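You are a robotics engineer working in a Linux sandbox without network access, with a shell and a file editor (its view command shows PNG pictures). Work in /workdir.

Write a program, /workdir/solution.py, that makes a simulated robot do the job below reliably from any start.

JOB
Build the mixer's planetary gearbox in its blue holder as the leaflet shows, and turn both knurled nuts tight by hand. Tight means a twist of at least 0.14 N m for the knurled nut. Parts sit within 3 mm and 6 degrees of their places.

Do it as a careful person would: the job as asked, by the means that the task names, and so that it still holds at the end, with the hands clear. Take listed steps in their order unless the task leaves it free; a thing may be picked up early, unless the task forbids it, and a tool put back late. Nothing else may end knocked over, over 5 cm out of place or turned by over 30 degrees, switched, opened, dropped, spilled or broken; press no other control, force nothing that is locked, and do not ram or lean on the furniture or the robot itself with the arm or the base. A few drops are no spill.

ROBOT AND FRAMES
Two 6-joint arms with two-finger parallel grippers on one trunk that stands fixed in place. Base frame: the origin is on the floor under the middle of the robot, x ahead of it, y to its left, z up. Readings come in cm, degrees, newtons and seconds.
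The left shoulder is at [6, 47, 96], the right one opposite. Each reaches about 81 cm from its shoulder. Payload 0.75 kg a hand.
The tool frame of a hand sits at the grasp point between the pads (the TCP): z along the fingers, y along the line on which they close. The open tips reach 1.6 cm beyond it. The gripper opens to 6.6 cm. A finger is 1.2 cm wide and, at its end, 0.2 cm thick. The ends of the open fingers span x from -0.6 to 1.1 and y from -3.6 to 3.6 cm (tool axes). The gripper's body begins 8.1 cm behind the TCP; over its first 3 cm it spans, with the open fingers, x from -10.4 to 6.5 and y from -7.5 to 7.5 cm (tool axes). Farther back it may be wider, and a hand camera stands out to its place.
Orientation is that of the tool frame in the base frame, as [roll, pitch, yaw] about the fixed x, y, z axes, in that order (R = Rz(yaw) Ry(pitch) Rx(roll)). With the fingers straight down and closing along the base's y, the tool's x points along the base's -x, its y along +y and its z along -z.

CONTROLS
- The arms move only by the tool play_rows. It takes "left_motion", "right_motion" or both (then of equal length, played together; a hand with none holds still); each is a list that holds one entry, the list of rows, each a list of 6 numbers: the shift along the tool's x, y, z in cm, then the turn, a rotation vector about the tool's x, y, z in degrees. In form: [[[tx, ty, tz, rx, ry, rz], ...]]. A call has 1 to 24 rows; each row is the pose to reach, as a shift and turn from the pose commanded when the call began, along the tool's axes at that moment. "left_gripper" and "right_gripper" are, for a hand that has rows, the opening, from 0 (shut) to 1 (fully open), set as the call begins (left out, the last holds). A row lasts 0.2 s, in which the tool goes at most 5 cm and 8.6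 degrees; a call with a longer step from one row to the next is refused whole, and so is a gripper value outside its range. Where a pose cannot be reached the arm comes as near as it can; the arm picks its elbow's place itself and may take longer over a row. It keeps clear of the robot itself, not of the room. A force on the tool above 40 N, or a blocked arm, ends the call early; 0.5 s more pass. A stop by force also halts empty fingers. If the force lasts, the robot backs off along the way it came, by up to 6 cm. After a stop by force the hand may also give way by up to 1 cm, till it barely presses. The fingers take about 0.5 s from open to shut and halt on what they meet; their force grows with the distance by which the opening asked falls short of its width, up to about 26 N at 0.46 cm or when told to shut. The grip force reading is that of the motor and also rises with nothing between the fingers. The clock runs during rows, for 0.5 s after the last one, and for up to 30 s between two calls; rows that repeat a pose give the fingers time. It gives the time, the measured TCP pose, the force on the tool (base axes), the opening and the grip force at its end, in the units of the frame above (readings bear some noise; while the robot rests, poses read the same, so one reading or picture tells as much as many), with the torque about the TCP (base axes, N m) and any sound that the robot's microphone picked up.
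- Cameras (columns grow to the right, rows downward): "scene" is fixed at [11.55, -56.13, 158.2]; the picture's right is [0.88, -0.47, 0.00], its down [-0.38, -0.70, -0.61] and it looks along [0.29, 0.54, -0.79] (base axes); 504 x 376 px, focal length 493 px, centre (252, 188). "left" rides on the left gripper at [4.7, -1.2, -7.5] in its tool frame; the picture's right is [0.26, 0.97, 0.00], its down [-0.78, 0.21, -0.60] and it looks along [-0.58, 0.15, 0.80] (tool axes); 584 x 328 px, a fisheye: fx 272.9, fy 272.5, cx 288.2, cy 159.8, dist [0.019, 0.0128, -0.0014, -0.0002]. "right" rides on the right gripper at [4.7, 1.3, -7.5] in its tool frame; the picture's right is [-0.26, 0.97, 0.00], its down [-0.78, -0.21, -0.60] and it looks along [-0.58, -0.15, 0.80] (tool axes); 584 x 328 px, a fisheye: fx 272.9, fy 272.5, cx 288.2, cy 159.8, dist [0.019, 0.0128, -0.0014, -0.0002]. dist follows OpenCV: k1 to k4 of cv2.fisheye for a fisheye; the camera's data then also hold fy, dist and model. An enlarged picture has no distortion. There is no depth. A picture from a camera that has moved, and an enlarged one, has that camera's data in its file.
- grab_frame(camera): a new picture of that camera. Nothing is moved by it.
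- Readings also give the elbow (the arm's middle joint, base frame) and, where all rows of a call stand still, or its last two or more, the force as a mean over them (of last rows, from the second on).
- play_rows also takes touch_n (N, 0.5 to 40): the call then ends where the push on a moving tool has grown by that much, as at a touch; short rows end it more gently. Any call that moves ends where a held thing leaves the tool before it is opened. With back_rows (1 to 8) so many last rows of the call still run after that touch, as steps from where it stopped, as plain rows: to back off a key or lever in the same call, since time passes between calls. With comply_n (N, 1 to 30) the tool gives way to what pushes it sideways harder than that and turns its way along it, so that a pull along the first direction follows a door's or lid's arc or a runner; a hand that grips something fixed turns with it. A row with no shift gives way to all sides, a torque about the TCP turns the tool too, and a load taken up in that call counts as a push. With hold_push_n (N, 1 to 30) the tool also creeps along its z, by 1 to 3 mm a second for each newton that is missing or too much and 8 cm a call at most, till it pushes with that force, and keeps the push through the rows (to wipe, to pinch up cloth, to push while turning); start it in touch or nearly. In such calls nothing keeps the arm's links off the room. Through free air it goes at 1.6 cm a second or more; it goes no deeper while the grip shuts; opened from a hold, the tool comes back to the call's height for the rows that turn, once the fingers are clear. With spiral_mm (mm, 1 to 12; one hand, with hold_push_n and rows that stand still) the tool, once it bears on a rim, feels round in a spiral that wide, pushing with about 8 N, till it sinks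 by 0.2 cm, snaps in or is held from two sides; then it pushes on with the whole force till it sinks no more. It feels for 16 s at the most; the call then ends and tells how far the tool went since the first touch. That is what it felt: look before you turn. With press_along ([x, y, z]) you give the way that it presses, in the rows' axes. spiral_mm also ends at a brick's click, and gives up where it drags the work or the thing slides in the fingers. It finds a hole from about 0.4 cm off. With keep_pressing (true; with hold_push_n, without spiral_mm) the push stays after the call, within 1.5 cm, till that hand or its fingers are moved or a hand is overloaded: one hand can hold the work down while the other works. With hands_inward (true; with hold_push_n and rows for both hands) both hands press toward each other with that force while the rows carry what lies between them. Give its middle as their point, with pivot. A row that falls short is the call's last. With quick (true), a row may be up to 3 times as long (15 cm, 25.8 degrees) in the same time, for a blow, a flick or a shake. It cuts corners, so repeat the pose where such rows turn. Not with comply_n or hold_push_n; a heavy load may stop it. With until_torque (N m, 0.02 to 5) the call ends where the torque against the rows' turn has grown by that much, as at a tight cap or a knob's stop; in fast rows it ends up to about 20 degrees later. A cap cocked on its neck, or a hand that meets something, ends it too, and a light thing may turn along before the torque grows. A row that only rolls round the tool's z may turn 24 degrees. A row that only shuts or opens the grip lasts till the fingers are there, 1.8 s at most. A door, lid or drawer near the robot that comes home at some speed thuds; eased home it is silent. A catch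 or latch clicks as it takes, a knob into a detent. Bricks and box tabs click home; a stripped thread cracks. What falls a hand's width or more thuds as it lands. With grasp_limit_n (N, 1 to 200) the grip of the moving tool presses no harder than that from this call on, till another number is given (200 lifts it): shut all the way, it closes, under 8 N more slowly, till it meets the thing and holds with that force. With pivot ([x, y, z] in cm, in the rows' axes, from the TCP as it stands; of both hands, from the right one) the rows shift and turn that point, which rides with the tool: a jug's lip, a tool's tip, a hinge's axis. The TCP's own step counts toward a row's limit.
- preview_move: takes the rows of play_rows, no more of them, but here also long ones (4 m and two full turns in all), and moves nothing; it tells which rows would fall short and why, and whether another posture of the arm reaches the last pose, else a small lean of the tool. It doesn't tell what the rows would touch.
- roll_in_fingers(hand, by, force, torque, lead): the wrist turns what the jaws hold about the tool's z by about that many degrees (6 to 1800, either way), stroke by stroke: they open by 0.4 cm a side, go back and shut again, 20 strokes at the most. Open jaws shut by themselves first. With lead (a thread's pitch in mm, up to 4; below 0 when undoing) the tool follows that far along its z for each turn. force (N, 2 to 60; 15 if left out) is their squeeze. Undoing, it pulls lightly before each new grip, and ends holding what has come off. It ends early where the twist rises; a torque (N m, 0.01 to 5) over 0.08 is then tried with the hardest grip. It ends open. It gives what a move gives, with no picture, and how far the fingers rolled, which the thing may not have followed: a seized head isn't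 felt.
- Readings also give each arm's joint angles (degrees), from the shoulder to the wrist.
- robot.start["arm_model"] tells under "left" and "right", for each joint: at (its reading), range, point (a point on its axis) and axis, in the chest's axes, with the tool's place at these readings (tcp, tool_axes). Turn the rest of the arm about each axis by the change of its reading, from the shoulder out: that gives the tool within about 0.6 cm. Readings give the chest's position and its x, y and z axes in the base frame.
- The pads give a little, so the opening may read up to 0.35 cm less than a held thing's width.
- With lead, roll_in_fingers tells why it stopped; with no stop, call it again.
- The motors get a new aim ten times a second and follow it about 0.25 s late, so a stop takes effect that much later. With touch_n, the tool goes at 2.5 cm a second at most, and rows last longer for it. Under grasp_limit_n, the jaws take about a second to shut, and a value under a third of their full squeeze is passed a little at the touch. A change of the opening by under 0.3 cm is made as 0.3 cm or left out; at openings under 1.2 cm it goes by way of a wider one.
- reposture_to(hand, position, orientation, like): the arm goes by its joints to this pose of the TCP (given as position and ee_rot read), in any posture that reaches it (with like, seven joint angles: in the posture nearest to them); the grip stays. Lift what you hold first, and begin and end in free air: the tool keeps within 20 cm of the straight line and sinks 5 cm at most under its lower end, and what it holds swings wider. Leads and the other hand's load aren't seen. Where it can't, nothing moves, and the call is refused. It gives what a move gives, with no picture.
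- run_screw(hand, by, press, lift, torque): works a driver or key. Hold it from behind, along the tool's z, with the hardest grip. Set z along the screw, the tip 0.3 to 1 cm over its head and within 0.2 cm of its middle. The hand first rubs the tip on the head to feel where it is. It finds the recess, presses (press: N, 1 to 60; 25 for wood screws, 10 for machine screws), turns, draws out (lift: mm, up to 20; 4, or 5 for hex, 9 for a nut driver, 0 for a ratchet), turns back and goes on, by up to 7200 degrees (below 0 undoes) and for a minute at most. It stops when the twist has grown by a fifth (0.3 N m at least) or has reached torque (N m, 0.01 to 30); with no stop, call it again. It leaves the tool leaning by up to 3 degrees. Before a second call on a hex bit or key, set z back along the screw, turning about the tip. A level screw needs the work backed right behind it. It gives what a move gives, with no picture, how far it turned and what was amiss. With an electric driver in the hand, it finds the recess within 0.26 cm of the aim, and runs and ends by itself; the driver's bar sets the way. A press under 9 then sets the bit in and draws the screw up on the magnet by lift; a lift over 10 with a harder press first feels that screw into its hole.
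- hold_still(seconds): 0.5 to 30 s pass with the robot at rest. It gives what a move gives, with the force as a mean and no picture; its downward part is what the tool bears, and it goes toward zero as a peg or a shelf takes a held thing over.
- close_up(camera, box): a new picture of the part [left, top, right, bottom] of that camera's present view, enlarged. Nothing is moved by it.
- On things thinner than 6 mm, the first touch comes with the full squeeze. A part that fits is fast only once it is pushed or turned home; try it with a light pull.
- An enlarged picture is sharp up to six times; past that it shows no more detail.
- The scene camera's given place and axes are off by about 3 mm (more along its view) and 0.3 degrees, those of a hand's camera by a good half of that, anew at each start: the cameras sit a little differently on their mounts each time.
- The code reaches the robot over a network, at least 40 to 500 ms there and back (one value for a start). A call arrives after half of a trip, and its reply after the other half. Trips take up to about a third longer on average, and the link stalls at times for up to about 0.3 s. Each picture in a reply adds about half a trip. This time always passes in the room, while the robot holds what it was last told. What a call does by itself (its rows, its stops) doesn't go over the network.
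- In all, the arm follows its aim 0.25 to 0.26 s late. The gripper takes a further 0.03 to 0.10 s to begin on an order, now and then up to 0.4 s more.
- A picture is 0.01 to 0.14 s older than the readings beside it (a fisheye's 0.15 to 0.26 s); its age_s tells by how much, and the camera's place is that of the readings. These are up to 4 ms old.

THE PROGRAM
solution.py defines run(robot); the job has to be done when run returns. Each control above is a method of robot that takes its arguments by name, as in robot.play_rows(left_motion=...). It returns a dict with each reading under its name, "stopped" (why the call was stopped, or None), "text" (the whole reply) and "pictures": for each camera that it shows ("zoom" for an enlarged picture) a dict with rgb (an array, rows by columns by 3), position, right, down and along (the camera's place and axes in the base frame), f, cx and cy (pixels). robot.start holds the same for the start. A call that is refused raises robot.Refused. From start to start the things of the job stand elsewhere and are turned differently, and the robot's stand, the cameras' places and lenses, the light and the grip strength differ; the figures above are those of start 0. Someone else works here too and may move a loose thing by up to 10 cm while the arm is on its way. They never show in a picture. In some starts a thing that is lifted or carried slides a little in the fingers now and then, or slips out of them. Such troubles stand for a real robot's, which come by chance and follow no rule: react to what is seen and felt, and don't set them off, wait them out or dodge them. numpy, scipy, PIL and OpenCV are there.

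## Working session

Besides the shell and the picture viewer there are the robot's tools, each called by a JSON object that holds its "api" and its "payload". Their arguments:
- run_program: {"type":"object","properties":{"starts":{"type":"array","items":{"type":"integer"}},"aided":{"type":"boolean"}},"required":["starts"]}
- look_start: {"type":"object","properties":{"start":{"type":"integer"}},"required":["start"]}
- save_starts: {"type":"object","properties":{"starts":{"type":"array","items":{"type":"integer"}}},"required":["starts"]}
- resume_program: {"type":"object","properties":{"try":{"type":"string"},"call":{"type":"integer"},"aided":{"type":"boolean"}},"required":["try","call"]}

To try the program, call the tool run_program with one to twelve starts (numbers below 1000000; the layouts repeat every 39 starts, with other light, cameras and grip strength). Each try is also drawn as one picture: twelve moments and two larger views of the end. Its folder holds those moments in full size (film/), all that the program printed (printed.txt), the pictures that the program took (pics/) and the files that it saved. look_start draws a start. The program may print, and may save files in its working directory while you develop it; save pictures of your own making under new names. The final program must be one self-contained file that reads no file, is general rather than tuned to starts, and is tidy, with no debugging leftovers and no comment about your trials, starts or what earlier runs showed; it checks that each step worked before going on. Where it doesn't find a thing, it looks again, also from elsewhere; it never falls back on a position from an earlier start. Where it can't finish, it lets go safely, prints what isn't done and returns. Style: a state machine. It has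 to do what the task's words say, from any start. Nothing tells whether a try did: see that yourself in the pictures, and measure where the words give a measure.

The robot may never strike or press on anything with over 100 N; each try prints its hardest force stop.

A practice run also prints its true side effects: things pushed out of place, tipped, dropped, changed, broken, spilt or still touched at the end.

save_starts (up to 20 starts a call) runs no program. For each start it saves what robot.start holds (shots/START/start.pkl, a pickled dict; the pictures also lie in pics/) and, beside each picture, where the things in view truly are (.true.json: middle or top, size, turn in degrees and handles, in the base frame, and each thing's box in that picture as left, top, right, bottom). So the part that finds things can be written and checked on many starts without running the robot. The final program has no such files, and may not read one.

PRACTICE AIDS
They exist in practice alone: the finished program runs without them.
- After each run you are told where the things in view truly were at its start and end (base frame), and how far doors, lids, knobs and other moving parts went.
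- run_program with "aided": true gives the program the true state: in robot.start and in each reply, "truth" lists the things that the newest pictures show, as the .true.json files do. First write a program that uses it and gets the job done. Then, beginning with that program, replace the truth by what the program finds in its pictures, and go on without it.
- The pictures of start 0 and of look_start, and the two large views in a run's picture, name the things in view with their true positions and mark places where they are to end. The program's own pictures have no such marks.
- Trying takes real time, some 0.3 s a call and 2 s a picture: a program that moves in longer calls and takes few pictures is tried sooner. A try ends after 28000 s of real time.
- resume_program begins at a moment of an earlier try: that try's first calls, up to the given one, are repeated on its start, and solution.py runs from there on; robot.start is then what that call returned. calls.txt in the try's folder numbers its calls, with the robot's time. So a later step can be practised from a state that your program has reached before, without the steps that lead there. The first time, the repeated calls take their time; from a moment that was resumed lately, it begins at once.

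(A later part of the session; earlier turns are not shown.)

```bash
cd /workdir; cat src/h_job.py
```

```text
# ----------------------------------------------------------------------------------------------
# The job.
# ----------------------------------------------------------------------------------------------


@dataclass
class Step:
    kind: Kind
    host: int | None  # the step whose part carries this one
    place: tuple  # in the host's frame
    entry: float  # the height over its seat at which it first meets the gearbox
    release: float  # the height at which the fingers have to let go


STEPS = [
    Step(HOUSING, None, (0, 0, 2.4), 1.2, 0),
    Step(LARGE_BEARING, 0, (0, 0, 1.7), 0.9, 0.5),
    Step(OUTPUT_CARRIER, 0, (0, 0, -1.6), 4.2, 0.3),
    *(Step(STEEL_PLANET, 2, (*at, 4.85), 1.15, 0.7) for at in pin_places(4)),
    Step(TALL_RING, 0, (0, 0, 2.6), 4.9, 0),
    Step(BLACK_CARRIER, 2, (0, 0, 4.9), 1.15, 0.2),
    *(Step(BRONZE_PLANET, 8, (*at, 1.77), 0.83, 0.3) for at in pin_places(3)),
    Step(SHORT_RING, 0, (0, 0, 4.6), 2.9, 0),
    Step(PINION, 8, (0, 0, 1.77), 0.9, 0),
    Step(COVER, 0, (0, 0, 6.0), 2.85, 0),
    Step(SMALL_BEARING, 14, (0, 0, 0.88), 1.95, 0.55),
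    *(Step(NUT, 0, (*at, 6.7), 0.8, 0.6) for at in STUDS),
]
STATIONS = [(5, -15), (9, -30), (-10, -30), (-11, -11), (-11, 9), (4, 8), (9, 29), (-9, 27)]


class State(enum.Enum):
    FIND_HOLDER, CALIBRATE, SURVEY, CHOOSE, SEARCH, PICK, INSERT, SET_DOWN, CHECK, RECOVER, \
        GIVE_UP, FINISH, END = range(13)


class Job:
    def __init__(self, robot):
        self.robot = robot
        self.arms = [Arm(robot, name) for name in ("left", "right")]
        self.scene = SceneCamera(robot)
        self.world = None
        self.arm = None  # the one at work; the other is parked
        self.plan = None
        self.grip = None  # the held part's pose in the tool's frame
        self.built = []
        self.setbacks = 0
        self.last_seen = None  # where a part went missing
        self.state = State.FIND_HOLDER

    def run(self):
        while self.state is not State.END:
            try:
                self.state = getattr(self, self.state.name.lower())()
            except (Trouble, self.robot.Refused) as trouble:
                print(f"{self.state.name.lower()}: {trouble}")
                self.setbacks += 1
                if self.state in (State.GIVE_UP, State.FINISH):
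                    self.state = State.END
                else:
                    self.state = State.RECOVER if self.setbacks < 6 and self.world else State.GIVE_UP

    @property
    def step(self):
        return STEPS[len(self.built)]

    def seat(self, step):
        base = self.world.holder if step.host is None else self.built[step.host].frame
        return pose(carry(base, step.place), yaw=yaw_of(base))

    def lacking(self):
        needed = collections.Counter(step.kind for step in STEPS)
        return needed - collections.Counter(thing.kind for thing in self.world.things)

    # Moving about ------------------------------------------------------------------------------

    def go(self, arm, target, hang=0.0, **options):
        if self.arm not in (None, arm):
            self.park(self.arm)
        self.arm = arm
        travel(arm, target, self.world.foot, hang, **options)

    def park(self, arm):
        arm.correction = np.eye(4)
        travel(arm, pose(arm.chain.shoulder + (24, 0, 8), DOWN), self.world.foot if self.world else 99)

    # Getting to know the bench -----------------------------------------------------------------

    def seek_holder(self, camera):
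        for guess in holder_guesses(camera.look_wide()):
            view = camera.look(guess[:3, 3] + 2 * UP, 9)
            found = fit_holder(view, guess, spread_of([3, 3, 0.01], [0.01, 0.01, 2]), 5)
            if found.match > 0.55:
                return pose([*(found.motion @ guess)[:2, 3], BENCH], yaw=yaw_of(found.motion))
        return None

    def find_holder(self):
        holder = self.seek_holder(self.scene)
        for arm in self.arms:
            self.park(arm)
            if holder is None:
                holder = self.seek_holder(self.scene)
        if holder is None:
            raise Trouble("the blue holder is not to be seen")
        self.world = World(holder)
        return State.CALIBRATE

    def calibrate(self):
        world, seen, sights = self.world, self.world.holder, []
        for arm in self.arms:
            glimpses = []
            stands = [(28, 25, 0), (22, 30, 35), (22, 30, -35), (22, 5, 0), (21, -20, 30), (19, -35, 20), (19, -30, -25)]
            for distance, lean, turned in stands:
                target = find_viewpoint(world, arm, world.holder[:3, 3] + 2 * UP, distance, lean, turned)
                if target is None:
                    continue
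                self.go(arm, target)
                known = any(arm is sight[0] for sight in sights)
                view = arm.look(world.holder[:3, 3] + 2 * UP, 9 if known else 14)
                found = fit_holder(view, world.holder, spread_of(1, 2) if known else spread_of(2, 4), 2.5 if known else 6)
                if found.match > 0.55:
                    sights.append((arm, arm.angles, inverse(view.frame) @ found.motion @ world.holder))
                    world.holder = solve_offsets(self.arms, sights, seen)
                if distance == 28 or lean == -35:
                    glimpses.append(self.find_fingers(arm))
            found = fit_fingers(glimpses)
            note("fingers", found.match, found.motion[:3, 3], len(sights))
            arm.mount = inverse(found.motion) @ arm.mount
            world.holder = solve_offsets(self.arms, sights, seen)
            note(arm.offsets, world.holder[:3, 3], yaw_of(world.holder))
        self.world = World(world.holder)
        return State.SURVEY

    def find_fingers(self, arm):
        view = arm.look(carry(arm.tool, [0.3, 0, 1]), 4.5)
        view.blockers, view.frame = [], arm.mount
        return view

    def look_round(self, point, fresh, lean=-20, turned=0):
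        """Look at the bench round a point, and closely at whatever is not among the fresh things."""
        world = self.world
        arm = self.arms[int(point[1] < world.holder[1, 3] / 2)]
        arm.correction = np.eye(4)
        target = find_viewpoint(world, arm, point, 30, lean, turned)
        if target is None:
            return
        self.go(arm, target, **{arm.name + "_gripper": 1.0})
        wide = arm.look_wide()
        world.note_bench(wide)
        world.things = [thing for thing in world.things if thing.fitted or not vanished(wide, thing)]
        find_block(world, wide)
        tried = length(wide.grid[1] - point) > 13
        for _ in range(16):
            known = [thing for thing in world.things if thing.fitted or thing.kind is BLOCK] + fresh
            patches = [patch for patch in unexplained(world, wide, known, 0.7, 0.6) if tried[patch].mean() < 0.6]
            if not patches:
                break
            places = wide.on_level(wide.grid[0][patches[0]], BENCH + 1)
            middle = (places.min(0) + places.max(0)) / 2
            radius = np.clip(length(places - middle).max() + 2, 5, 9)
            fresh += take_stock(world, arm.look(middle, radius))
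            tried |= patches[0] | (length(wide.grid[1] - middle) < 3)

    def survey(self):
        fresh = []
        for ahead, left in STATIONS:
            self.look_round(self.world.holder[:3, 3] + (ahead, left, 0), fresh)
        return State.SEARCH if self.lacking() else State.CHOOSE

    def search(self):
        """Look again for what is lacking: first where it was last, then everywhere from other sides."""
        points = [self.world.holder[:3, 3] + (ahead, left, 0) for ahead, left in [(0, 0), *STATIONS]]
        if self.last_seen is not None:
            points = sorted([self.last_seen, *points], key=lambda point: length(point - self.last_seen))
        for lean, turned in ((-20, 0), (0, 35), (-30, -35)):
            fresh = []
            for point in points:
                if not self.lacking():
                    return State.CHOOSE
                self.look_round(point, fresh, lean, turned)
        if self.step.kind in self.lacking():
            raise Trouble(f"the {self.step.kind.name} is not to be found")
        return State.CHOOSE

    # Choosing what to move ---------------------------------------------------------------------

    def choose(self):
        world = self.world
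        if len(self.built) == len(STEPS):
            return State.FINISH
        step = self.step
        loose = [thing for thing in world.things if not thing.fitted and thing.kind is not BLOCK]
        wanted = [thing for thing in loose if thing.kind is step.kind]
        if not wanted:
            return State.SEARCH
        for thing in loose:
            below = world.support(thing.kind, thing.frame[:3, 3])[0]
            by_holder = length((thing.middle - world.holder[:3, 3])[:2]) < 8 and thing.kind.height > 2.5
            if below in wanted or (by_holder and thing not in wanted):
                self.plan = plan_aside(world, self.arms, thing)
                if self.plan:
                    return State.PICK
        goal = shifted(self.seat(step), UP * step.release)
        plans = [plan_transfer(world, self.arms, thing, goal, step.entry + 3) for thing in wanted]
        self.plan = min(filter(None, plans), key=lambda plan: plan.cost, default=None)
        if self.plan is None:
            raise Trouble(f"there is no way to bring the {step.kind.name} to its place")
        self.plan.step = step
        return State.PICK

    # Taking a part -----------------------------------------------------------------------------

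    def locate(self, search):
        """Look at the loose part; correct where it lies and how the arm stands to the bench."""
        arm, thing, kind = self.arm, self.plan.thing, self.plan.thing.kind
        view = arm.look(thing.middle, kind.size * 0.6 + search + 0.6)
        others = [(*body, 0.05) for body in self.world.bodies(thing)]
        match, frame = fit_part(view, kind, thing.frame, standing_spread(kind, search, 0.4), others, search)
        note("locate", kind.name, match, gap(frame, thing.frame))
        if match < 0.45 or kind.colour not in view.colours_of(kind.shape, frame, others):
            raise Trouble(f"the {kind.name} is not where it was")
        thing.frame = pose([*frame[:2, 3], thing.frame[2, 3]], yaw=yaw_of(frame))
        arm.correct(frame @ inverse(thing.frame), view)

    def pick(self):
        plan = self.plan
        arm, thing, kind = plan.arm, plan.thing, plan.thing.kind
        note("==", kind.name, arm.name, plan.lean, plan.pick_yaw, plan.place_yaw, plan.cost)
        yaw = yaw_of(thing.frame) + plan.pick_yaw

        def target(height=0.0):
            turned = plan.pick_yaw if kind.eared else yaw - yaw_of(thing.frame)
            return shifted(thing.frame @ grasp(kind, plan.lean, turned), UP * height)

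        above = kind.height - kind.grip + 2.5
        back = -heading(yaw) * above * max(0, math.tan(plan.lean * RAD) - 0.2)
        arm.correction = np.eye(4)
        self.go(arm, shifted(target(above), back), **{arm.name + "_gripper": 1.0})
        self.locate(1.7)
        arm.grip(open_for(kind))
        near = min(1.2, above - 2)
        arm.glide(arm.line(arm.tool, target(above - 1.7)) + arm.line(target(above - 1.7), target(near)), 0.5)
        self.locate(0.4)
        arm.settle(target(0.5), within=0.12)
        arm.settle(target(0.06), within=0.1, under=0.1)
        arm.grip(0, 12)
        arm.grip(0)
        note("opening", arm.opening, arm.miss(target(), PINCH))
        if abs(arm.opening + 0.1 - kind.width) > 0.3:
            raise Trouble(f"the fingers did not shut on the {kind.name}")
        self.grip = squared(inverse(arm.tool) @ thing.frame, kind)
        start = arm.tool
        arm.slide(shifted(start, UP * 1.2), 0.15)
        arm.slide(shifted(start, UP * 5), 0.5)
        self.check_grip(arm.look(carry(arm.tool @ self.grip, UP * kind.height / 2), kind.size * 0.55 + 0.6))
        return State.INSERT if plan.step else State.SET_DOWN

    def check_grip(self, view):
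        """Follow the part in the fingers: by a little, or by more if it has clearly slid."""
        arm, thing, kind = self.arm, self.plan.thing, self.plan.thing.kind
        held, pinch, spin = arm.tool @ self.grip, carry(arm.tool, PINCH), 1 if kind.period else 0.01
        firm = fit([view], [(kind.shape, held)], pinch, spread_of([0.1, 0.1, 0.03], [0.2, 0.2, 3 * spin]), reach=0.15)
        slid = fit([view], [(kind.shape, held)], pinch, spread_of(0.3, [4, 4, 6 * spin]), search=0.7)
        found = slid if slid.match > firm.match + 0.08 else firm
        note("grip", firm.match, gap(firm.motion @ held, held), *(("SLID", slid.match, gap(slid.motion @ held, held)) if found is slid else ()))
        if found.match < 0.4:
            raise Trouble(f"the {kind.name} is not in the fingers")
        thing.frame = found.motion @ held
        self.grip = inverse(arm.tool) @ thing.frame

    # Putting it in -----------------------------------------------------------------------------

    def sight_gearbox(self, point, search=0.0):
        """Look at the gearbox; correct how the arm stands to it, and how far its carrier has turned."""
        arm, world = self.arm, self.world
        view = arm.look(point, 5.5)
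        held = [] if self.grip is None else [(self.plan.thing.kind.shape, arm.tool @ self.grip, 0.08)]
        found = fit([view], world.gearbox(), point, spread_of(0.4, 0.7), held, search, 0.25)
        arm.correct(found.motion, view)
        note("gearbox", found.match, found.count, gap(found.motion @ pose(point), pose(point)))
        held = [(shape, arm.tool @ self.grip, grow) for shape, _, grow in held]
        for first, last in ((2, 8), (8, 14)):
            if first < len(self.built) <= last:
                follow_carrier(world, view, self.built[first], held)
        return view

    def lower(self, target, step):
        """Feed the held part down. Where it is held up, feel round under a light push."""
        arm, foot = self.arm, self.grip[:3, 3]
        free, touches, held_at, trace = [arm.force[2]], 0, np.inf, []
        for _ in range(80):
            miss = arm.miss(target(step.release), foot)
            height, aside = step.release - miss[2], length(miss[:2])
            push = arm.force[2] - np.median(free)
            trace.append("%.2f/%.2f/%.0f" % (height - step.entry, aside, push))
            if height < held_at - 0.25:
                touches, held_at = 0, height
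            nearly = -miss[2] < min(0.25, (step.entry - step.release) / 3)
            if miss[2] > -0.06 or touches > (2 if nearly else 26):
                break
            if push > 2.5 and height < step.entry + 0.3:
                touches += 1
                miss[:2] += heading(55.0 * touches)[:2] * min(0.2, 0.02 + 0.012 * touches) * (touches > 3)
                miss[2] = np.clip((push - 5) / 25, -0.08, 0.15)
            elif height > step.entry - 0.15:
                miss[2] = -np.clip(height - step.entry - 0.1, 0.2 if aside < 0.08 else 0.02, 0.3)
            else:
                miss[2] = max(miss[2] - 0.05, -0.4)
                miss[:2] *= max(0, 1 - 0.05 / aside)
            if height > step.entry + 0.15:
                free.append(arm.force[2])
            arm.approach(miss, foot)
        note("down", *trace, "left", height - step.release)
        if push > 2.5:
            arm.relax()

    def carrying_to(self, goal, height):
        """The tool's pose that holds the part so high over its goal."""
        plan, kind = self.plan, self.plan.thing.kind
        turned = yaw_of(grasp(kind, plan.lean, plan.place_yaw) @ self.grip)
        turned = 180 * round(turned / 180) if kind.eared else turned + yaw_of(plan.goal) - yaw_of(goal)
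        return shifted(goal, UP * height) @ pose(yaw=turned) @ inverse(self.grip)

    def insert(self):
        arm, step, kind = self.arm, self.step, self.step.kind
        entry = step.entry

        def target(height):
            return self.carrying_to(self.seat(step), height)

        def watch(search=0.0):
            self.check_grip(self.sight_gearbox(self.seat(step)[:3, 3] + UP * entry, search))
            miss = arm.miss(target(0), self.grip[:3, 3])
            note("seen", miss, "over entry", -miss[2] - entry)
            return -miss[2], length(miss[:2])

        arm.correction = np.eye(4)
        self.go(arm, target(max(entry + 1.5, BENCH + 10.5 - self.seat(step)[2, 3] - kind.grip)), kind.grip + 0.5)
        height, _ = watch(1.0)
        if height > entry + 1.7:
            arm.glide(arm.line(arm.tool, target(height)) + arm.line(target(height), target(entry + 1.2)), 0.4)
        for tries_left in (3, 2, 1, 0):
            arm.settle(target(entry + 0.6), self.grip[:3, 3], 0.12)
            watch()
            self.lower(target, step)
            height, aside = watch()
            show_truth(kind)
            if height < step.release + (0.3 if aside < 0.07 else 0.15) or height < entry - 2:
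                break
            if tries_left < 2 and height < entry - 0.35:
                break
            arm.slide(target(entry + 0.9), 0.2)
            if not tries_left:
                raise Trouble(f"the {kind.name} does not go in")
        self.let_go(target(0) @ self.grip)
        return State.CHECK

    def let_go(self, resting):
        """Open as far as there is room, and rise."""
        arm, thing, kind = self.arm, self.plan.thing, self.plan.thing.kind
        points = self.world.obstacles(resting[:3, 3] + UP * kind.grip, thing)
        widths = [width for width in np.linspace(open_for(kind), kind.width + 0.5, 4)
                  if self.world.clearance(shifted(arm.tool, UP * 0.2), width, points) > 0.1]
        start = arm.tool
        thing.frame, self.grip = resting, None
        arm.grip(max(widths, default=kind.width + 0.5))
        arm.slide(shifted(start, UP * 1.2), 0.15)
        arm.slide(shifted(start, UP * max(3, resting[2, 3] + kind.height + 3 - start[2, 3], BENCH + 12 - start[2, 3])), 0.4)
        arm.grip(FULL_OPENING)

    def check(self):
        world, thing, kind = self.world, self.plan.thing, self.plan.thing.kind
        goal, thing.fitted = thing.frame, True
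        self.built.append(thing)
        view = self.sight_gearbox(goal[:3, 3])
        others = [(*body, 0.02) for body in world.bodies(thing)]
        match, frame = fit_part(view, kind, thing.frame, standing_spread(kind, 0.1, 0.3), others)
        note("placed", match, gap(frame, thing.frame))
        near = thing.frame[:2, 3] + np.clip(frame[:2, 3] - thing.frame[:2, 3], -0.06, 0.06) / 2
        thing.frame = pose([*near, goal[2, 3]], yaw=yaw_of(frame))
        self.setbacks = 0
        return State.CHOOSE

    def set_down(self):
        arm, plan, kind = self.arm, self.plan, self.plan.thing.kind
        arm.correction = np.eye(4)
        self.go(arm, self.carrying_to(plan.goal, 3), kind.grip + 0.5)
        self.check_grip(arm.look(carry(arm.tool @ self.grip, UP * kind.height / 2), kind.size * 0.55 + 0.6))
        arm.slide(self.carrying_to(plan.goal, 1.5), 0.4)
        arm.settle(self.carrying_to(plan.goal, 1.2), self.grip[:3, 3], 0.3)
        free, trace = [arm.force[2]], []
        for _ in range(30):
            miss = arm.miss(self.carrying_to(plan.goal, -1), self.grip[:3, 3])
            trace.append("%.2f/%.0f" % (-1 - miss[2], arm.force[2]))
            if miss[2] > 0 or arm.force[2] > np.median(free[:4]) + 4:
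                break
            free.append(arm.force[2])
            arm.approach(np.r_[0, 0, -0.2, miss[3:]], self.grip[:3, 3])
        note("set down", *trace)
        arm.relax()
        resting = arm.tool @ self.grip
        self.let_go(pose([*resting[:2, 3], BENCH], yaw=yaw_of(resting)))
        self.locate(0.8)
        return State.CHOOSE

    # When things go wrong ----------------------------------------------------------------------

    def recover(self):
        arm, plan = self.arm, self.plan
        if plan is None:
            return State.SEARCH
        kind = plan.thing.kind
        arm.send([arm.aim])
        if self.grip is not None and abs(arm.opening + 0.1 - kind.width) < 0.4:
            arm.slide(shifted(arm.tool, UP * 5), 0.2)
            self.plan = plan_aside(self.world, [arm], plan.thing, plan)
            if self.plan:
                return State.SET_DOWN
            self.plan = plan
            return State.GIVE_UP
        self.grip, self.plan = None, None
        if not plan.thing.fitted:
            self.world.things = [thing for thing in self.world.things if thing is not plan.thing]
        self.last_seen = np.r_[arm.tool[:2, 3], BENCH]
        if arm.asked == 0:
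            arm.grip(arm.opening + 0.8)
        arm.slide(shifted(arm.tool, UP * 5), 0.3)
        return State.SEARCH

    def give_up(self):
        print("Not done:", ", ".join(step.kind.name for step in STEPS[len(self.built):]))
        return State.FINISH

    def finish(self):
        if self.arm:
            self.park(self.arm)
        return State.END


def run(robot):
    Job(robot).run()
```

```bash
cd /workdir; cat dev/harness.py dev/t1.py dev/n0.py dev/n5.py dev/lib.py dev/ed.py; cat /tmp/dr.py
```

```text
# ---- development harness ----
import pickle, time, os, traceback
np.set_printoptions(precision=2, suppress=True, linewidth=220)
class DBG: n=0; views=[]; log=[]; robot=None; t0=time.time(); truth={}; last=None
_print=print; _out=open('notes.txt','w')
def print(*a,**k): _print(*a,**k,file=_out,flush=True)
def note(*a):
    print('%d:'%DBG.n, *[('%.2f'%x if isinstance(x,(float,np.floating)) else x) for x in a])
class Proxy:
    def __init__(s,r): s._r=r; s.start=r.start; s.Refused=r.Refused; s._truth(r.start)
    def _truth(s,r):
        if r.get('truth'): DBG.last=r['truth']
    def __getattr__(s,name):
        f=getattr(s._r,name)
        def call(**k):
            DBG.n+=1; r=f(**k); s._truth(r)
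            ex=[l for l in r['text'].split('\n') if not l.startswith(('left_','right_','chest','time_s','truth')) and 'joints allow' not in l and 'cx and cy' not in l and 'stops so far' not in l]
            if ex and name not in('close_up','grab_frame'): print('%d: !!'%DBG.n,name,ex)
            DBG.log.append(dict(n=DBG.n,name=name,args=k,r={a:b for a,b in r.items() if a not in('pictures','text')}))
            return r
        return call
_init=View.__init__
def _vinit(s,picture,frame=None):
    _init(s,picture,frame); s.n=DBG.n; s.marks=[]; s.meta={k:v for k,v in picture.items() if k!='rgb'}
    flush_views(); DBG.views.append(s)
View.__init__=_vinit
def flush_views(keep=3):
    while len(DBG.views)>keep:
        v=DBG.views.pop(0)
        if not v.marks: continue
        im=cv2.resize((255*(v.rgb/255.)**.8).astype(np.uint8),None,fx=1.5,fy=1.5,interpolation=cv2.INTER_CUBIC)
        for k,px in enumerate(v.marks[-4:]):
            for u in (px+.5)*1.5-.5: cv2.circle(im,tuple(np.round(u*16).astype(int).tolist()),13,[(255,0,0),(0,255,255),(255,0,255),(255,255,0)][k],-1,cv2.LINE_AA,4)
        cv2.imwrite('dbg_%04d.jpg'%v.n,im[...,::-1])
_fit=fit
def fit(views,bodies,pivot,spread,others=(),*a,**k):
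    r=_fit(views,bodies,pivot,spread,others,*a,**k)
    for v in views:
        key=tuple(id(b[0]) for b in bodies); px=v.edges([(s,r.motion@f) for s,f in bodies],others)[1]
        if getattr(v,'key',None)==key:
            if r.match>=v.best: v.marks[-1]=px; v.best=r.match
        else: v.marks.append(px); v.key=key; v.best=r.match
        DBG.log.append(dict(fit=v.n,meta=v.meta,frame=v.frame,bodies=[(shape_name(s),f) for s,f in bodies],others=[(shape_name(s),f,g) for s,f,g in [*others,*v.blockers]],motion=r.motion,match=r.match))
    return r
KINDS_BY={'gearbox housing':HOUSING,'large ball bearing':LARGE_BEARING,'output carrier':OUTPUT_CARRIER,'steel planet gear':STEEL_PLANET,'tall black ring gear':TALL_RING,'black planet carrier':BLACK_CARRIER,'bronze planet gear':BRONZE_PLANET,'short bronze ring gear':SHORT_RING,'motor pinion':PINION,'gearbox end cover':COVER,'small ball bearing':SMALL_BEARING,'knurled nut':NUT}
def shape_name(s):
    for n,k in globals().items():
        if k is s or (isinstance(k,Kind) and k.shape is s): return n
    return round(2*abs(s.corners[0][0][1]),1) if len(s.corners)==6 else None
def true_thing(x):
    k=KINDS_BY[x['name']]; return Thing(k,pose([*x['centre'][:2],x['foot_top_z'][0]],yaw=x['yaw']+90*k.eared))
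def show_truth(kind):
    for x in DBG.last or []:
        if KINDS_BY.get(x['name']) is kind: print('   truth',x['centre'],x['foot_top_z'],'yaw',x['yaw'],'tilt',x['tilt'])
def dump(job):
    flush_views(0); pickle.dump(DBG.log,open('log.pkl','wb')); _print('real %.0f s, cpu %.0f s, calls %d'%(time.time()-DBG.t0,time.process_time(),DBG.n))
_drive=Arm.drive
def _d(s,path,**k):
    q0=s.angles.copy(); l0=s.lead; pl=s.play.copy()
    try: return _drive(s,path,**k)
    finally: DBG.log.append(dict(drive=DBG.n,arm=s.name,q0=q0,lead0=l0,aim=np.array(path[-1]),q=s.angles.copy(),lead=s.lead,lag=s.lag.copy(),play=pl,force=s.force,n=len(path)))
Arm.drive=_d
class _P(pickle.Pickler):
    def persistent_id(s,o):
        if isinstance(o,Proxy): return ('robot',)
        if isinstance(o,(Kind,enum.Enum)) or (isinstance(o,Shape) and o is HOLDER) or (isinstance(o,type) and o.__module__==__name__):
            if isinstance(o,enum.Enum): return ('e',type(o).__name__,o.name)
            for n,k in globals().items():
                if k is o: return ('g',n)
        if isinstance(o,View): return ('view',getattr(o,'role','scene'),o.meta)
class _U(pickle.Unpickler):
    def persistent_load(s,p):
        if p[0]=='robot': return DBG.robot
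        if p[0]=='g': return globals()[p[1]]
        if p[0]=='e': return globals()[p[1]][p[2]]
        return View({**p[2],'rgb':np.zeros((328,584,3) if p[2].get('model')=='fisheye' else (376,504,3),np.uint8)})
def checkpoint(job):
    with open('state_%04d.pkl'%DBG.n,'wb') as f: _P(f).dump((DBG.n,job))
def restore():
    import io,base64
    DBG.n,job=_U(io.BytesIO(base64.b64decode(RESUME))).load(); return job
RESUME=None
UPTO=16
def judge(job):
    thing=job.built[-1]; step=STEPS[len(job.built)-1]
    xs=[x for x in DBG.last or [] if KINDS_BY.get(x['name']) is thing.kind]
    x=min(xs,key=lambda x:length(np.array(x['centre'])-thing.middle),default=None)
    if x is None: print('   no truth'); return True
    ok=x['tilt']<4 and abs(x['foot_top_z'][0]-job.seat(step)[2,3])<.35
    print('   TRUTH',x['centre'],x['foot_top_z'],'tilt',x['tilt'],'seat z %.2f'%job.seat(step)[2,3],'' if ok else 'BAD')
    return ok
class Stop(Exception): pass
_choose=Job.choose
def _c(job):
    if getattr(job,'judged',None)!=len(job.built):
        job.judged=len(job.built); checkpoint(job)
        if not job.built: note('STOCK',[(t.kind.name,t.frame[:3,3].round(1).tolist()) for t in job.world.things if t.frame[2,3]>74.01 or t.kind is NUT],len(job.world.things))
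        elif not judge(job): raise Stop
    if len(job.built)>=UPTO: raise Stop
    return _choose(job)
Job.choose=_c
def run(robot):
    DBG.robot=robot=Proxy(robot); job=restore() if RESUME else Job(robot)
    try: job.run()
    except Stop: pass
    except Exception: traceback.print_exc()
    finally: _print('built',len(job.built)); dump(job)
def nut_truth(job,tag):
    for x in DBG.last or []:
        if x['name']=='knurled nut' and x['centre'][2]>78: print('   ',tag,'truth',x['centre'],x['foot_top_z'],'yaw',x['yaw'],'tilt',x['tilt'],{k:v for k,v in x.items() if k not in('name','centre','foot_top_z','yaw','tilt','box','size')})
def arc(costs,lean):
    best=[]
    for y0 in range(0,360,10):
        run=list(itertools.takewhile(lambda y:(lean,y%360) in costs,range(y0,y0-200,-10)))
        if len(run)>len(best): best=run
    return best
def run(robot):
    DBG.robot=robot=Proxy(robot); job=restore()
    try:
        world=job.world; seat=job.seat(STEPS[16]); nut=job.built[-1]; arm=job.arm; lean,first,last=30,185,65; base=yaw_of(seat)
        tool=lambda yaw,h=0.,dx=0.: shifted(pose(seat[:3,3],yaw=base)@grasp(NUT,lean,yaw),UP*(h+.15))@pose((dx,0,0))
        def sweep(a,b,pace,h=0,dx=0,**k):
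            try: arm.glide([arm.angles_for(tool(y,h,dx)) for y in np.linspace(a,b,16)[1:]],pace,**k)
            except Trouble as t: return 'STOP'
        def now(): return 125+wrap(yaw_of(arm.tool@inverse(tool(0)))-125)
        def truth(): arm.look(nut.middle+UP*.9,1); nut_truth(job,'')
        job.sight_gearbox(seat[:3,3]+UP)
        for k in range(3):
            arm.approach(arm.miss(tool(first),PINCH),PINCH)
            arm.grip(0); sweep(first,last,1.)
            arm.grip(3.3); sweep(last,first if k<2 else 112,1.)
        truth(); job.sight_gearbox(seat[:3,3]+UP); checkpoint(job)
        for h,dx,opening in ((0,0,3.3),(0,0,0),(-.45,-.1,0),(-.85,-.35,0),(-.85,-.35,3.3)):
            arm.settle(tool(112,h,dx),within=.12,under=.15); arm.grip(opening); out=[]; o=arm.opening
            if opening==0: arm.look(nut.middle,2.2).marks.append(np.zeros((1,2)))
            for y in range(112,68,-6):
                arm.follow([arm.angles_for(tool(y-d,h,dx)) for d in (3,6)]); out.append((arm.torque@arm.tool[:3,2],arm.torque[2],arm.miss(tool(y-6,h,dx),PINCH)[2]))
            for c in np.array(out).T: note(h,opening,o,c,c[2:].mean())
            if opening==0: truth()
            arm.grip(3.2); sweep(64,112,1.,h,dx)
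        arm.slide(shifted(arm.tool,UP*3),.3)
    except Exception: traceback.print_exc()
    finally: dump(job)
import sys,glob,pickle,json,os; sys.path.insert(0,'/workdir'); sys.path.insert(0,'/workdir/dev')
from off import *
for _f in sorted(glob.glob('/workdir/src/*.py')): exec(compile(open(_f).read(),_f,'exec'))
def draw(view,bodies,others=(),z=1.0,col=(255,0,0),im=None,gamma=.8):
    if im is None:
        im=cv2.resize((255*(view.rgb/255.)**gamma).astype(np.uint8),None,fx=z,fy=z,interpolation=cv2.INTER_CUBIC)
    _,px,_=view.edges(bodies,others)
    for u in (px+.5)*z-.5: cv2.circle(im,tuple(np.round(u*16).astype(int)),12,col,-1,cv2.LINE_AA,4)
    return im
def shapefit(build,par,free,obs,prior,rounds=4,verbose=True):
    """obs: list of [view, frame]; fits the free parameters of build(par) and each frame"""
    par=dict(par)
    for it in range(rounds):
        sh=build(par); n=len(free); A=np.eye(n)*4; b=np.zeros(n); ms=[]
        sp=sh.spacing
        for o in obs:
            v,T=o
            f=fit([v],[(sh,T)],T[:3,3],prior,reach=.15 if it<2 else .08); o[1]=T=f.motion@T; ms.append(f.match)
            eye=carry(inverse(T),v.eye); L,_=sh.edges(eye); pts,px,nr=v.edges([(sh,T)])
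            if len(pts)<10: continue
            from scipy.spatial import cKDTree
            idx=cKDTree(carry(T,L)).query(pts)[1]
            Jp=np.zeros((len(pts),n))
            for k,name in enumerate(free):
                for e in (1e-4,-1e-4):
                    L2,_=build({**par,name:par[name]+e}).edges(eye)
                    if len(L2)==len(L): Jp[:,k]=((v.project(carry(T,L2[idx]))-px)*nr).sum(1)/e; break
            Jc=np.einsum('nk,nkj->nj',nr,pixel_rates(v,pts,T[:3,3]))
            w=int(max(3,(.1 if it<rounds-3 else .04)*v.scale(T[:3,3])))
            pl,cl=v.steps_across(px,nr,w); lk=cl*np.exp(-.5*(pl/(w/2.5))**2); lk/=lk.sum(1,keepdims=True)+.2
            W=lk.sum(1); r=(lk*pl).sum(1)
            C=(Jc.T*W)@Jc+np.linalg.inv(prior)*4; B=(Jp.T*W)@Jc
            A+=(Jp.T*W)@Jp-B@np.linalg.solve(C,B.T); b+=Jp.T@r-B@np.linalg.solve(C,Jc.T@r)
        dp=np.linalg.solve(A,b)
        for k,name in enumerate(free): par[name]+=dp[k]
    if verbose: print(' '.join(f'{k}={par[k]:.3f}' for k in free),'match %.2f'%np.mean(ms))
    return par
def loadpic(d,n):
    calls=[int(l.split()[0]) for l in open(d+'/calls.txt') if 'close_up' in l or 'grab_frame' in l]
    fs=sorted([f for f in glob.glob(f'{d}/pics/*.png') if not os.path.basename(f).startswith('000')],key=lambda f:int(os.path.basename(f).split('_')[0]))
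    f=fs[calls.index(n)-len(calls)]; c=json.load(open(f[:-4]+'.json')); c={k:(np.array(v) if isinstance(v,list) else v) for k,v in c.items()}
    c['rgb']=cv2.imread(f)[...,::-1].copy(); return c
def logged_views(d,name,least=.5):
    """last fit of each picture whose only body is this kind: [view, frame]"""
    out={}
    for l in loadlog(d):
        if 'fit' in l and [b[0] for b in l['bodies']]==[name] and l['match']>least: out[l['fit']]=l
    obs=[]
    for n,l in out.items():
        v=View(loadpic(d,n),l['frame']); v.n=n
        g=lambda s:fingers(s) if isinstance(s,float) else (globals()[s].shape if isinstance(globals()[s],Kind) else globals()[s])
        v.blockers=[(g(s),f,gr) for s,f,gr in l['others'] if s is not None]
        obs.append([v,l['motion']@l['bodies'][0][1]])
    return obs
def radial(v,T,z,r0,r1,at=(0,0),least=4,a=np.arange(0,360,4.)):
    r=np.arange(r0,r1,.008)
    P=carry(T,(heading(a)[:,None]*r[None,:,None]+[*at,z]).reshape(-1,3)); px=v.project(P).reshape(len(a),len(r),2)
    S=v.sample(px); g=length(np.diff(S,axis=1)); ok=v.sees(P).reshape(len(a),len(r))[:,1:]
    g=(g*ok).sum(0)/(ok.sum(0)+1e-9); rr=r[1:]-.004
    pk=[i for i in range(1,len(g)-1) if g[i]>g[i-1] and g[i]>=g[i+1] and g[i]>least]
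    return ' '.join('%.3f(%d)'%(rr[i]+.004*(g[i-1]-g[i+1])/(g[i-1]-2*g[i]+g[i+1]),g[i]) for i in pk)
def survey_data(d):
    H,S=pickle.load(open(d+'/S.pkl','rb'))
    for s in S:
        v=s['view']=View(loadpic(d,s['n']),s['frame'])
        if s['tool'] is not None: v.blockers.append((fingers(6.6),s['tool'],.06))
    return H,S
_h=open('/workdir/dev/harness.py').read(); exec(_h[_h.index('KINDS_BY='):_h.index('def show_truth')])
def zooms(runs):
    out=[]
    for d in runs:
        H,S=survey_data(d); 
        allt={(x['name'],tuple(x['centre'])):x for s in S for x in s['truth'] if x['name'] in KINDS_BY}
        for s in S:
            if s['tag']!='zoom': continue
            v=s['view']; x=min(allt.values(),key=lambda x:length(v.project(np.array(x['centre']))-v.size/2))
            out.append((d,H,v,x,list(allt.values())))
    return out

def load_state(d,n):
    import io,types
    class U(pickle.Unpickler):
        def find_class(s,m,name): return globals()[name] if name in globals() and isinstance(globals()[name],type) and m not in('numpy',) and not m.startswith('numpy') else super().find_class(m,name)
        def persistent_load(s,p):
            if p[0]=='robot': return None
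            if p[0]=='g': return globals()[p[1]]
            if p[0]=='e': return globals()[p[1]][p[2]]
            return View({**p[2],'rgb':np.zeros((328,584,3) if p[2].get('model')=='fisheye' else (376,504,3),np.uint8)})
    return U(open('%s/state_%04d.pkl'%(d,n),'rb')).load()[1]
def note(*a): print(*[('%.2f'%x if isinstance(x,(float,np.floating)) else x) for x in a])
np.set_printoptions(precision=2, suppress=True, linewidth=220)
def sub(f,a,b,n=1):
    f='/workdir/'+f; s=open(f).read(); assert a in s,(f,a); open(f,'w').write(s.replace(a,b,n))
def cut(f,a,b,new):
    """replace from a up to (not including) b"""
    f='/workdir/'+f; s=open(f).read(); i=s.index(a); j=s.index(b,i) if b else len(s); open(f,'w').write(s[:i]+new+s[j:])
exec(open('/workdir/dev/lib.py').read())
d,a,b=sys.argv[1],int(sys.argv[2]),int(sys.argv[3])
L=loadlog(d); R={l['n']:l for l in L if 'name' in l}
for l in L:
    if 'drive' in l and a<=l['drive']<=b:
        r=R[l['drive']]['r']; n=l['arm']
        print(l['drive'],'daim',l['aim']-l['q0']-l['lead0'],'dq',l['q']-l['q0'],'lead',l['lead'],r[n+'_position'],r[n+'_wrist_force'])
print(l.get('q'),l.get('lag'))
```

```bash
cd /workdir; ls runs | tail -20; python3 /tmp/dr.py runs/026_start1 158 182 2>&1 | cut -c1-230
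```

```text
025_start5
025_start7
025_start8
026_start0
026_start1
026_start14
026_start2
026_start3
026_start5
026_start7
026_start8
027_start1
028_start1
029_start1
030_start1
031_start1
032_start1
033_start1
034_start1
035_start1
159 daim [-0.22  2.97  0.78 -0.21 -3.64  0.97] dq [-0.26  3.6  -0.06 -0.06 -2.7   0.54] lead [ 0.04  0.21  0.05 -0.09 -0.69  0.43] [51.09, -5.7, 78.09] [-8.1, -7.4, 1.3]
161 daim [ 0.    0.52  0.    0.29 -0.63  0.  ] dq [-0.06  0.56  0.2  -0.21 -1.    0.31] lead [ 0.02 -0.23  0.67  0.26 -0.76  0.08] [51.22, -5.56, 77.45] [-2.1, -1.3, 1.9]
162 daim [ 0.    0.   -0.91  0.41  0.77 -0.42] dq [-0.01  0.18 -0.65  0.18  0.41  0.08] lead [ 0.03 -0.41  0.4   0.49 -0.4  -0.42] [51.28, -5.44, 77.6] [-6.9, -6.5, 0.8]
163 daim [ 0.    0.   -0.52  0.32  0.57 -0.18] dq [-0.03 -0.01 -0.16  0.52  0.33 -0.56] lead [ 0.05 -0.4   0.05  0.29 -0.16 -0.04] [51.17, -5.37, 77.67] [-3.1, -2.5, -1.6]
164 daim [ 0.    0.   -0.41  0.04  0.36 -0.08] dq [ 0.02  0.   -0.9  -0.01  0.9   0.09] lead [ 0.04 -0.4   0.54  0.34 -0.71 -0.21] [51.26, -5.27, 78.12] [-8.5, -7.9, 0.5]
165 daim [ 0.    0.74 -0.07  0.02  0.   -0.08] dq [ 0.01  0.7  -0.73  0.05  0.45  0.  ] lead [ 0.02 -0.36  1.2   0.31 -1.15 -0.29] [51.23, -5.26, 77.76] [-9.2, -9.2, 1.6]
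166 daim [-0.    0.   -0.29  0.    0.37 -0.08] dq [ 0.  0. -0.  0.  0. -0.] lead [ 0.02 -0.36  0.91  0.31 -0.78 -0.37] [51.23, -5.26, 77.76] [-6.7, -7.4, 1.4]
167 daim [-0.    0.   -0.29  0.    0.37 -0.08] dq [-0.01  0.08 -0.52  0.03  0.44 -0.14] lead [ 0.03 -0.44  1.15  0.28 -0.84 -0.31] [51.29, -5.21, 77.94] [-10.0, -8.8, 1.5]
168 daim [-0.    0.   -0.03  0.    0.16 -0.06] dq [-0.02  0.03 -0.07  0.07  0.02 -0.34] lead [ 0.05 -0.48  1.19  0.21 -0.7  -0.02] [51.3, -5.2, 77.94] [2.7, 2.9, 1.3]
169 daim [-0.    0.   -0.03  0.    0.19 -0.  ] dq [ 0.03 -0.03  0.21 -0.11 -0.15  0.09] lead [ 0.01 -0.45  0.94  0.32 -0.37 -0.11] [51.27, -5.23, 77.86] [3.5, 3.9, 2.1]
170 daim [-0.    0.   -0.14  0.    0.27  0.  ] dq [-0.01  0.1  -0.34  0.14  0.62  0.03] lead [ 0.02 -0.55  1.14  0.18 -0.73 -0.15] [51.19, -5.26, 77.91] [-5.4, -6.7, 0.9]
171 daim [-0.02  0.   -0.07  0.    0.   -0.04] dq [ 0.01  0.02 -0.04 -0.    0.02  0.01] lead [-0.01 -0.57  1.12  0.18 -0.75 -0.19] [51.19, -5.25, 77.91] [-5.9, -5.1, 1.9]
172 daim [-0.03  0.   -0.06  0.    0.01 -0.04] dq [-0.01 -0.01  0.05  0.   -0.03 -0.01] lead [-0.03 -0.56  1.01  0.18 -0.71 -0.22] [51.19, -5.26, 77.9] [-3.1, -3.8, -0.1]
173 daim [-0.02  0.   -0.08  0.    0.02 -0.04] dq [-0.01  0.01 -0.07  0.06  0.15 -0.13] lead [-0.04 -0.56  1.    0.12 -0.84 -0.12] [51.17, -5.27, 77.92] [1.4, 2.5, 0.9]
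174 daim [-0.02  0.   -0.09  0.    0.   -0.02] dq [-0.   -0.05  0.28  0.02 -0.46 -0.01] lead [-0.06 -0.52  0.63  0.1  -0.38 -0.14] [51.19, -5.24, 77.84] [1.3, 1.7, 0.1]
175 daim [-0.03  1.05 -0.26  0.    0.   -0.03] dq [-0.09  0.44 -0.13  0.08  0.1  -0.2 ] lead [-0.    0.1   0.5   0.02 -0.48  0.04] [51.16, -5.37, 77.44] [-4.4, -4.4, 1.9]
176 daim [ 0.    0.   -0.2   0.03  0.   -0.03] dq [-0.02  0.39 -0.69  0.01  0.3  -0.03] lead [ 0.02 -0.3   0.99  0.04 -0.78  0.04] [51.25, -5.31, 77.39] [-9.6, -7.5, 1.4]
177 daim [ 0.    0.   -0.18  0.08  0.15 -0.03] dq [-0.03  0.11 -0.22  0.04  0.2  -0.04] lead [ 0.04 -0.41  1.03  0.08 -0.83  0.05] [51.26, -5.32, 77.38] [-8.4, -8.8, 1.6]
178 daim [ 0.    0.   -0.19  0.11  0.16 -0.04] dq [-0.01  0.01 -0.15  0.    0.14 -0.01] lead [ 0.05 -0.42  0.99  0.18 -0.82  0.02] [51.28, -5.31, 77.45] [-9.2, -9.5, 1.7]
179 daim [ 0.    0.   -0.09  0.12  0.06 -0.05] dq [ 0.03  0.05 -0.09  0.24  0.06 -0.07] lead [ 0.02 -0.47  0.98  0.06 -0.82  0.05] [51.21, -5.23, 77.44] [-5.5, -4.9, 1.1]
180 daim [-0.03  0.   -0.11  0.    0.09 -0.04] dq [-0.01  0.03 -0.05  0.    0.01 -0.01] lead [ 0.   -0.5   0.92  0.06 -0.75  0.02] [51.22, -5.23, 77.43] [-4.9, -4.7, 1.8]
181 daim [-0.02  0.   -0.12  0.    0.12 -0.04] dq [ 0.01 -0.02  0.05 -0.   -0.03  0.01] lead [-0.03 -0.48  0.75  0.06 -0.59 -0.03] [51.21, -5.23, 77.42] [-1.1, -0.2, 0.5]
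182 daim [-0.03  0.   -0.14  0.    0.13 -0.04] dq [-0.02  0.17 -0.65  0.01  0.47 -0.03] lead [-0.03 -0.66  1.26  0.05 -0.94 -0.04] [51.29, -5.18, 77.57] [-9.3, -8.0, 0.8]
None None
```

```bash
cd /workdir; python3 /tmp/dr.py runs/026_start5 224 248 2>&1 | cut -c1-230; grep -n -B6 -A6 "does not get" runs/026_start5/notes.txt | cut -c1-250
```

```text
225 daim [ 33.79  40.36 -71.23 -13.7   25.65  46.13] dq [ 33.81  39.23 -71.48 -15.08  25.58  47.  ] lead [-0.21 -0.11  0.18 -0.06 -0.37  0.11] [44.85, 0.62, 85.89] [-8.2, -8.7, -2.7]
227 daim [ 0.    1.18 -0.31 -0.01  0.    0.02] dq [-0.01  0.54  0.92 -0.04 -0.84 -0.1 ] lead [-0.17 -0.01 -0.01 -0.1  -0.19 -0.02] [44.82, 0.53, 84.81] [-7.1, -9.2, -0.8]
228 daim [ 0.01  0.   -0.99  0.    0.69  0.1 ] dq [-0.05  0.55 -2.07  0.04  1.66 -0.07] lead [-0.11 -0.56  1.07 -0.14 -1.16  0.15] [44.99, 0.69, 85.32] [-9.5, -11.4, -1.9]
229 daim [ 0.03  0.   -0.26  0.    0.1   0.09] dq [ 0.02  0.13 -0.6  -0.02  0.47  0.06] lead [-0.1  -0.7   1.42 -0.12 -1.52  0.18] [45.02, 0.76, 85.5] [-9.0, -10.7, -1.6]
230 daim [ 0.02  0.01 -0.08  0.    0.    0.07] dq [-0.02  0.08  0.49 -0.19 -1.21  0.24] lead [-0.06 -0.77  0.84  0.07 -0.31  0.01] [45.21, 0.84, 85.21] [3.7, 5.3, 0.0]
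231 daim [ 0.07  0.   -0.46  0.    0.82  0.08] dq [ 0.04 -0.1   0.05 -0.1   1.12  0.14] lead [-0.02 -0.67  0.33  0.18 -0.61 -0.05] [44.95, 0.56, 85.2] [-4.0, -4.8, -2.0]
232 daim [ 0.08  0.   -0.41  0.    0.03  0.08] dq [-0.04 -0.09 -0.62  0.33 -0.03  0.  ] lead [ 0.1  -0.58  0.54 -0.16 -0.56  0.03] [45.09, 0.82, 85.67] [2.9, 3.0, 0.1]
233 daim [0.02 0.79 0.   0.   0.01 0.  ] dq [-0.    0.07 -0.09 -0.03  0.02  0.11] lead [ 0.12  0.14  0.63 -0.13 -0.56 -0.08] [45.11, 0.83, 85.65] [-1.1, -1.7, 0.8]
234 daim [0.03 0.09 0.   0.   0.06 0.  ] dq [ 0.02  0.06  0.22 -0.05 -0.42  0.03] lead [ 0.12  0.16  0.41 -0.08 -0.08 -0.1 ] [45.13, 0.86, 85.48] [1.9, 2.6, 1.2]
235 daim [ 0.02  0.   -0.06  0.    0.25  0.  ] dq [ 0.01  0.37 -0.01 -0.18  0.55 -0.07] lead [ 0.13 -0.21  0.36  0.1  -0.38 -0.03] [45.0, 0.64, 85.04] [-5.6, -6.2, -1.3]
236 daim [ 0.06  0.   -0.65  0.    0.44  0.04] dq [ 0.09 -0.01 -0.49  0.08  0.44  0.19] lead [ 0.1  -0.2   0.2   0.02 -0.38 -0.18] [44.94, 0.77, 85.31] [-7.9, -10.2, -1.7]
237 daim [ 0.    0.   -0.26 -0.05  0.08  0.  ] dq [ 0.05 -0.01 -0.38 -0.08  0.26  0.11] lead [ 0.05 -0.18  0.32  0.05 -0.56 -0.29] [44.96, 0.85, 85.53] [-9.8, -11.4, -1.5]
238 daim [ 0.    0.32 -0.1  -0.09  0.    0.  ] dq [-0.    0.06 -0.06  0.   -0.   -0.  ] lead [ 0.05  0.07  0.27 -0.05 -0.56 -0.29] [44.97, 0.86, 85.5] [-5.2, -6.0, -0.5]
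239 daim [ 0.    0.   -0.07 -0.09  0.    0.  ] dq [ 0.02  0.1  -0.11 -0.05  0.1   0.04] lead [ 0.03 -0.03  0.32 -0.09 -0.66 -0.33] [44.96, 0.86, 85.45] [-5.0, -6.7, 0.0]
240 daim [ 0.    0.   -0.09 -0.1   0.    0.  ] dq [-0.02  0.29 -0.17 -0.11 -0.18 -0.28] lead [ 0.05 -0.32  0.4  -0.07 -0.48 -0.05] [45.06, 0.88, 85.25] [-5.2, -5.4, -1.0]
241 daim [ 0.    0.   -0.37  0.    0.45  0.08] dq [-0.01  0.03 -0.05 -0.04  0.11  0.01] lead [ 0.06 -0.35  0.08 -0.03 -0.14  0.02] [45.06, 0.85, 85.24] [-7.0, -8.4, -1.7]
242 daim [ 0.02  0.   -0.38  0.    0.41  0.09] dq [ 0.01  0.03 -0.01  0.05  0.12 -0.01] lead [ 0.06 -0.37 -0.29 -0.08  0.15  0.12] [45.01, 0.84, 85.21] [-5.4, -6.6, -2.2]
243 daim [ 0.    0.   -0.41 -0.    0.37  0.04] dq [-0.02  0.   -0.7  -0.01  0.7   0.03] lead [ 0.08 -0.38  0.   -0.06 -0.18  0.13] [45.06, 0.87, 85.57] [-7.8, -9.0, -2.2]
244 daim [ 0.01  0.5  -0.03  0.    0.    0.05] dq [ 0.03  0.39 -0.63 -0.12  0.63  0.17] lead [ 0.06 -0.27  0.6   0.06 -0.81  0.01] [45.04, 0.85, 85.47] [-9.0, -11.1, -2.0]
245 daim [ 0.01  0.   -0.11  0.    0.    0.04] dq [-0.    0.05 -0.09 -0.    0.04  0.  ] lead [ 0.07 -0.32  0.57  0.06 -0.85  0.05] [45.05, 0.86, 85.47] [-6.2, -8.8, -0.4]
246 daim [ 0.02  0.   -0.1   0.    0.    0.04] dq [-0.   -0.01 -0.06  0.02 -0.03  0.1 ] lead [ 0.09 -0.31  0.54  0.04 -0.83 -0.  ] [45.07, 0.89, 85.52] [-9.0, -12.1, -1.4]
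248 daim [-0.01 -2.12 -7.89 -1.17  9.05  1.25] dq [ 0.   -0.25 -8.52 -0.89  9.22  0.97] lead [ 0.07 -2.2   1.22 -0.25 -1.01  0.27] [45.3, 0.79, 90.17] [1.3, 1.3, -3.9]
None None
108-215: locate output carrier 0.87 [-0.04 -0.02 -0.04 -0.14  0.31  0.02] steel
109-221: opening 4.22 [-0.12  0.04 -0.15  0.05  0.29  0.71]
110-224: grip 0.85 [-0.1  -0.11 -0.01  0.32  0.68 -0.11]
111-226: gearbox 0.72 228 [ 0.02  0.04 -0.08  0.24  0.01 -0.28]
112-226: grip 0.77 [-0.03 -0.01 -0.   -0.01  0.28 -0.02]
113-226: seen [ 0.05  0.04 -5.15  1.35 -0.22  0.06] over entry 0.95
114:insert: the arm does not get to its place
115-252: grip 0.76 [-0.01  0.01  0.    0.07  0.11 -0.02]
116-255: set down 1.14/-4 0.54/2
117-261: locate output carrier 0.80 [0.17 0.15 0.04 0.   0.17 0.07] steel
118-261: == output carrier left -15 10 110 0.30
119-266: locate output carrier 0.88 [-0.01 -0.11 -0.01  0.3   0.25  0.05] steel
120-269: locate output carrier 0.84 [-0.02 -0.06  0.03 -0.59  0.07 -0.02] steel
--
341-642: opening 1.61 [-0.02 -0.05  0.01 -0.12  0.5  -0.37]
342-645: grip 0.80 [0.02 0.02 0.   0.01 0.03 0.04]
343-647: gearbox 0.68 553 [-0.17  0.09 -0.09 -0.22 -0.5  -0.24]
344-647: carrier 0.69 [-0.01 -0.01  0.   -0.   -0.   -0.14]
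345-647: grip 0.73 [ 0.01 -0.01  0.01  0.01 -0.01  0.16]
346-647: seen [-0.17 -0.01 -2.46  0.27 -1.08 -0.18] over entry 1.63
347:insert: the arm does not get to its place
348-671: grip 0.76 [-0.    0.01 -0.    0.02 -0.01 -0.05]
349-682: set down 1.25/2 1.16/2 0.91/2 0.67/2 0.55/2 0.37/3 0.23/2 0.09/3 0.09/5 0.13/6
350-688: locate bronze planet 0.85 [ 0.15  0.18  0.41  0.06 -0.07 -0.09] bronze
351-688: == bronze planet right -25 340 50 1.05
352-690: locate bronze planet 0.83 [-0.06  0.01  0.19  0.07 -0.03 -0.04] bronze
353-693: locate bronze planet 0.79 [-0.03  0.   -0.11  0.04 -0.17  0.01] bronze
```

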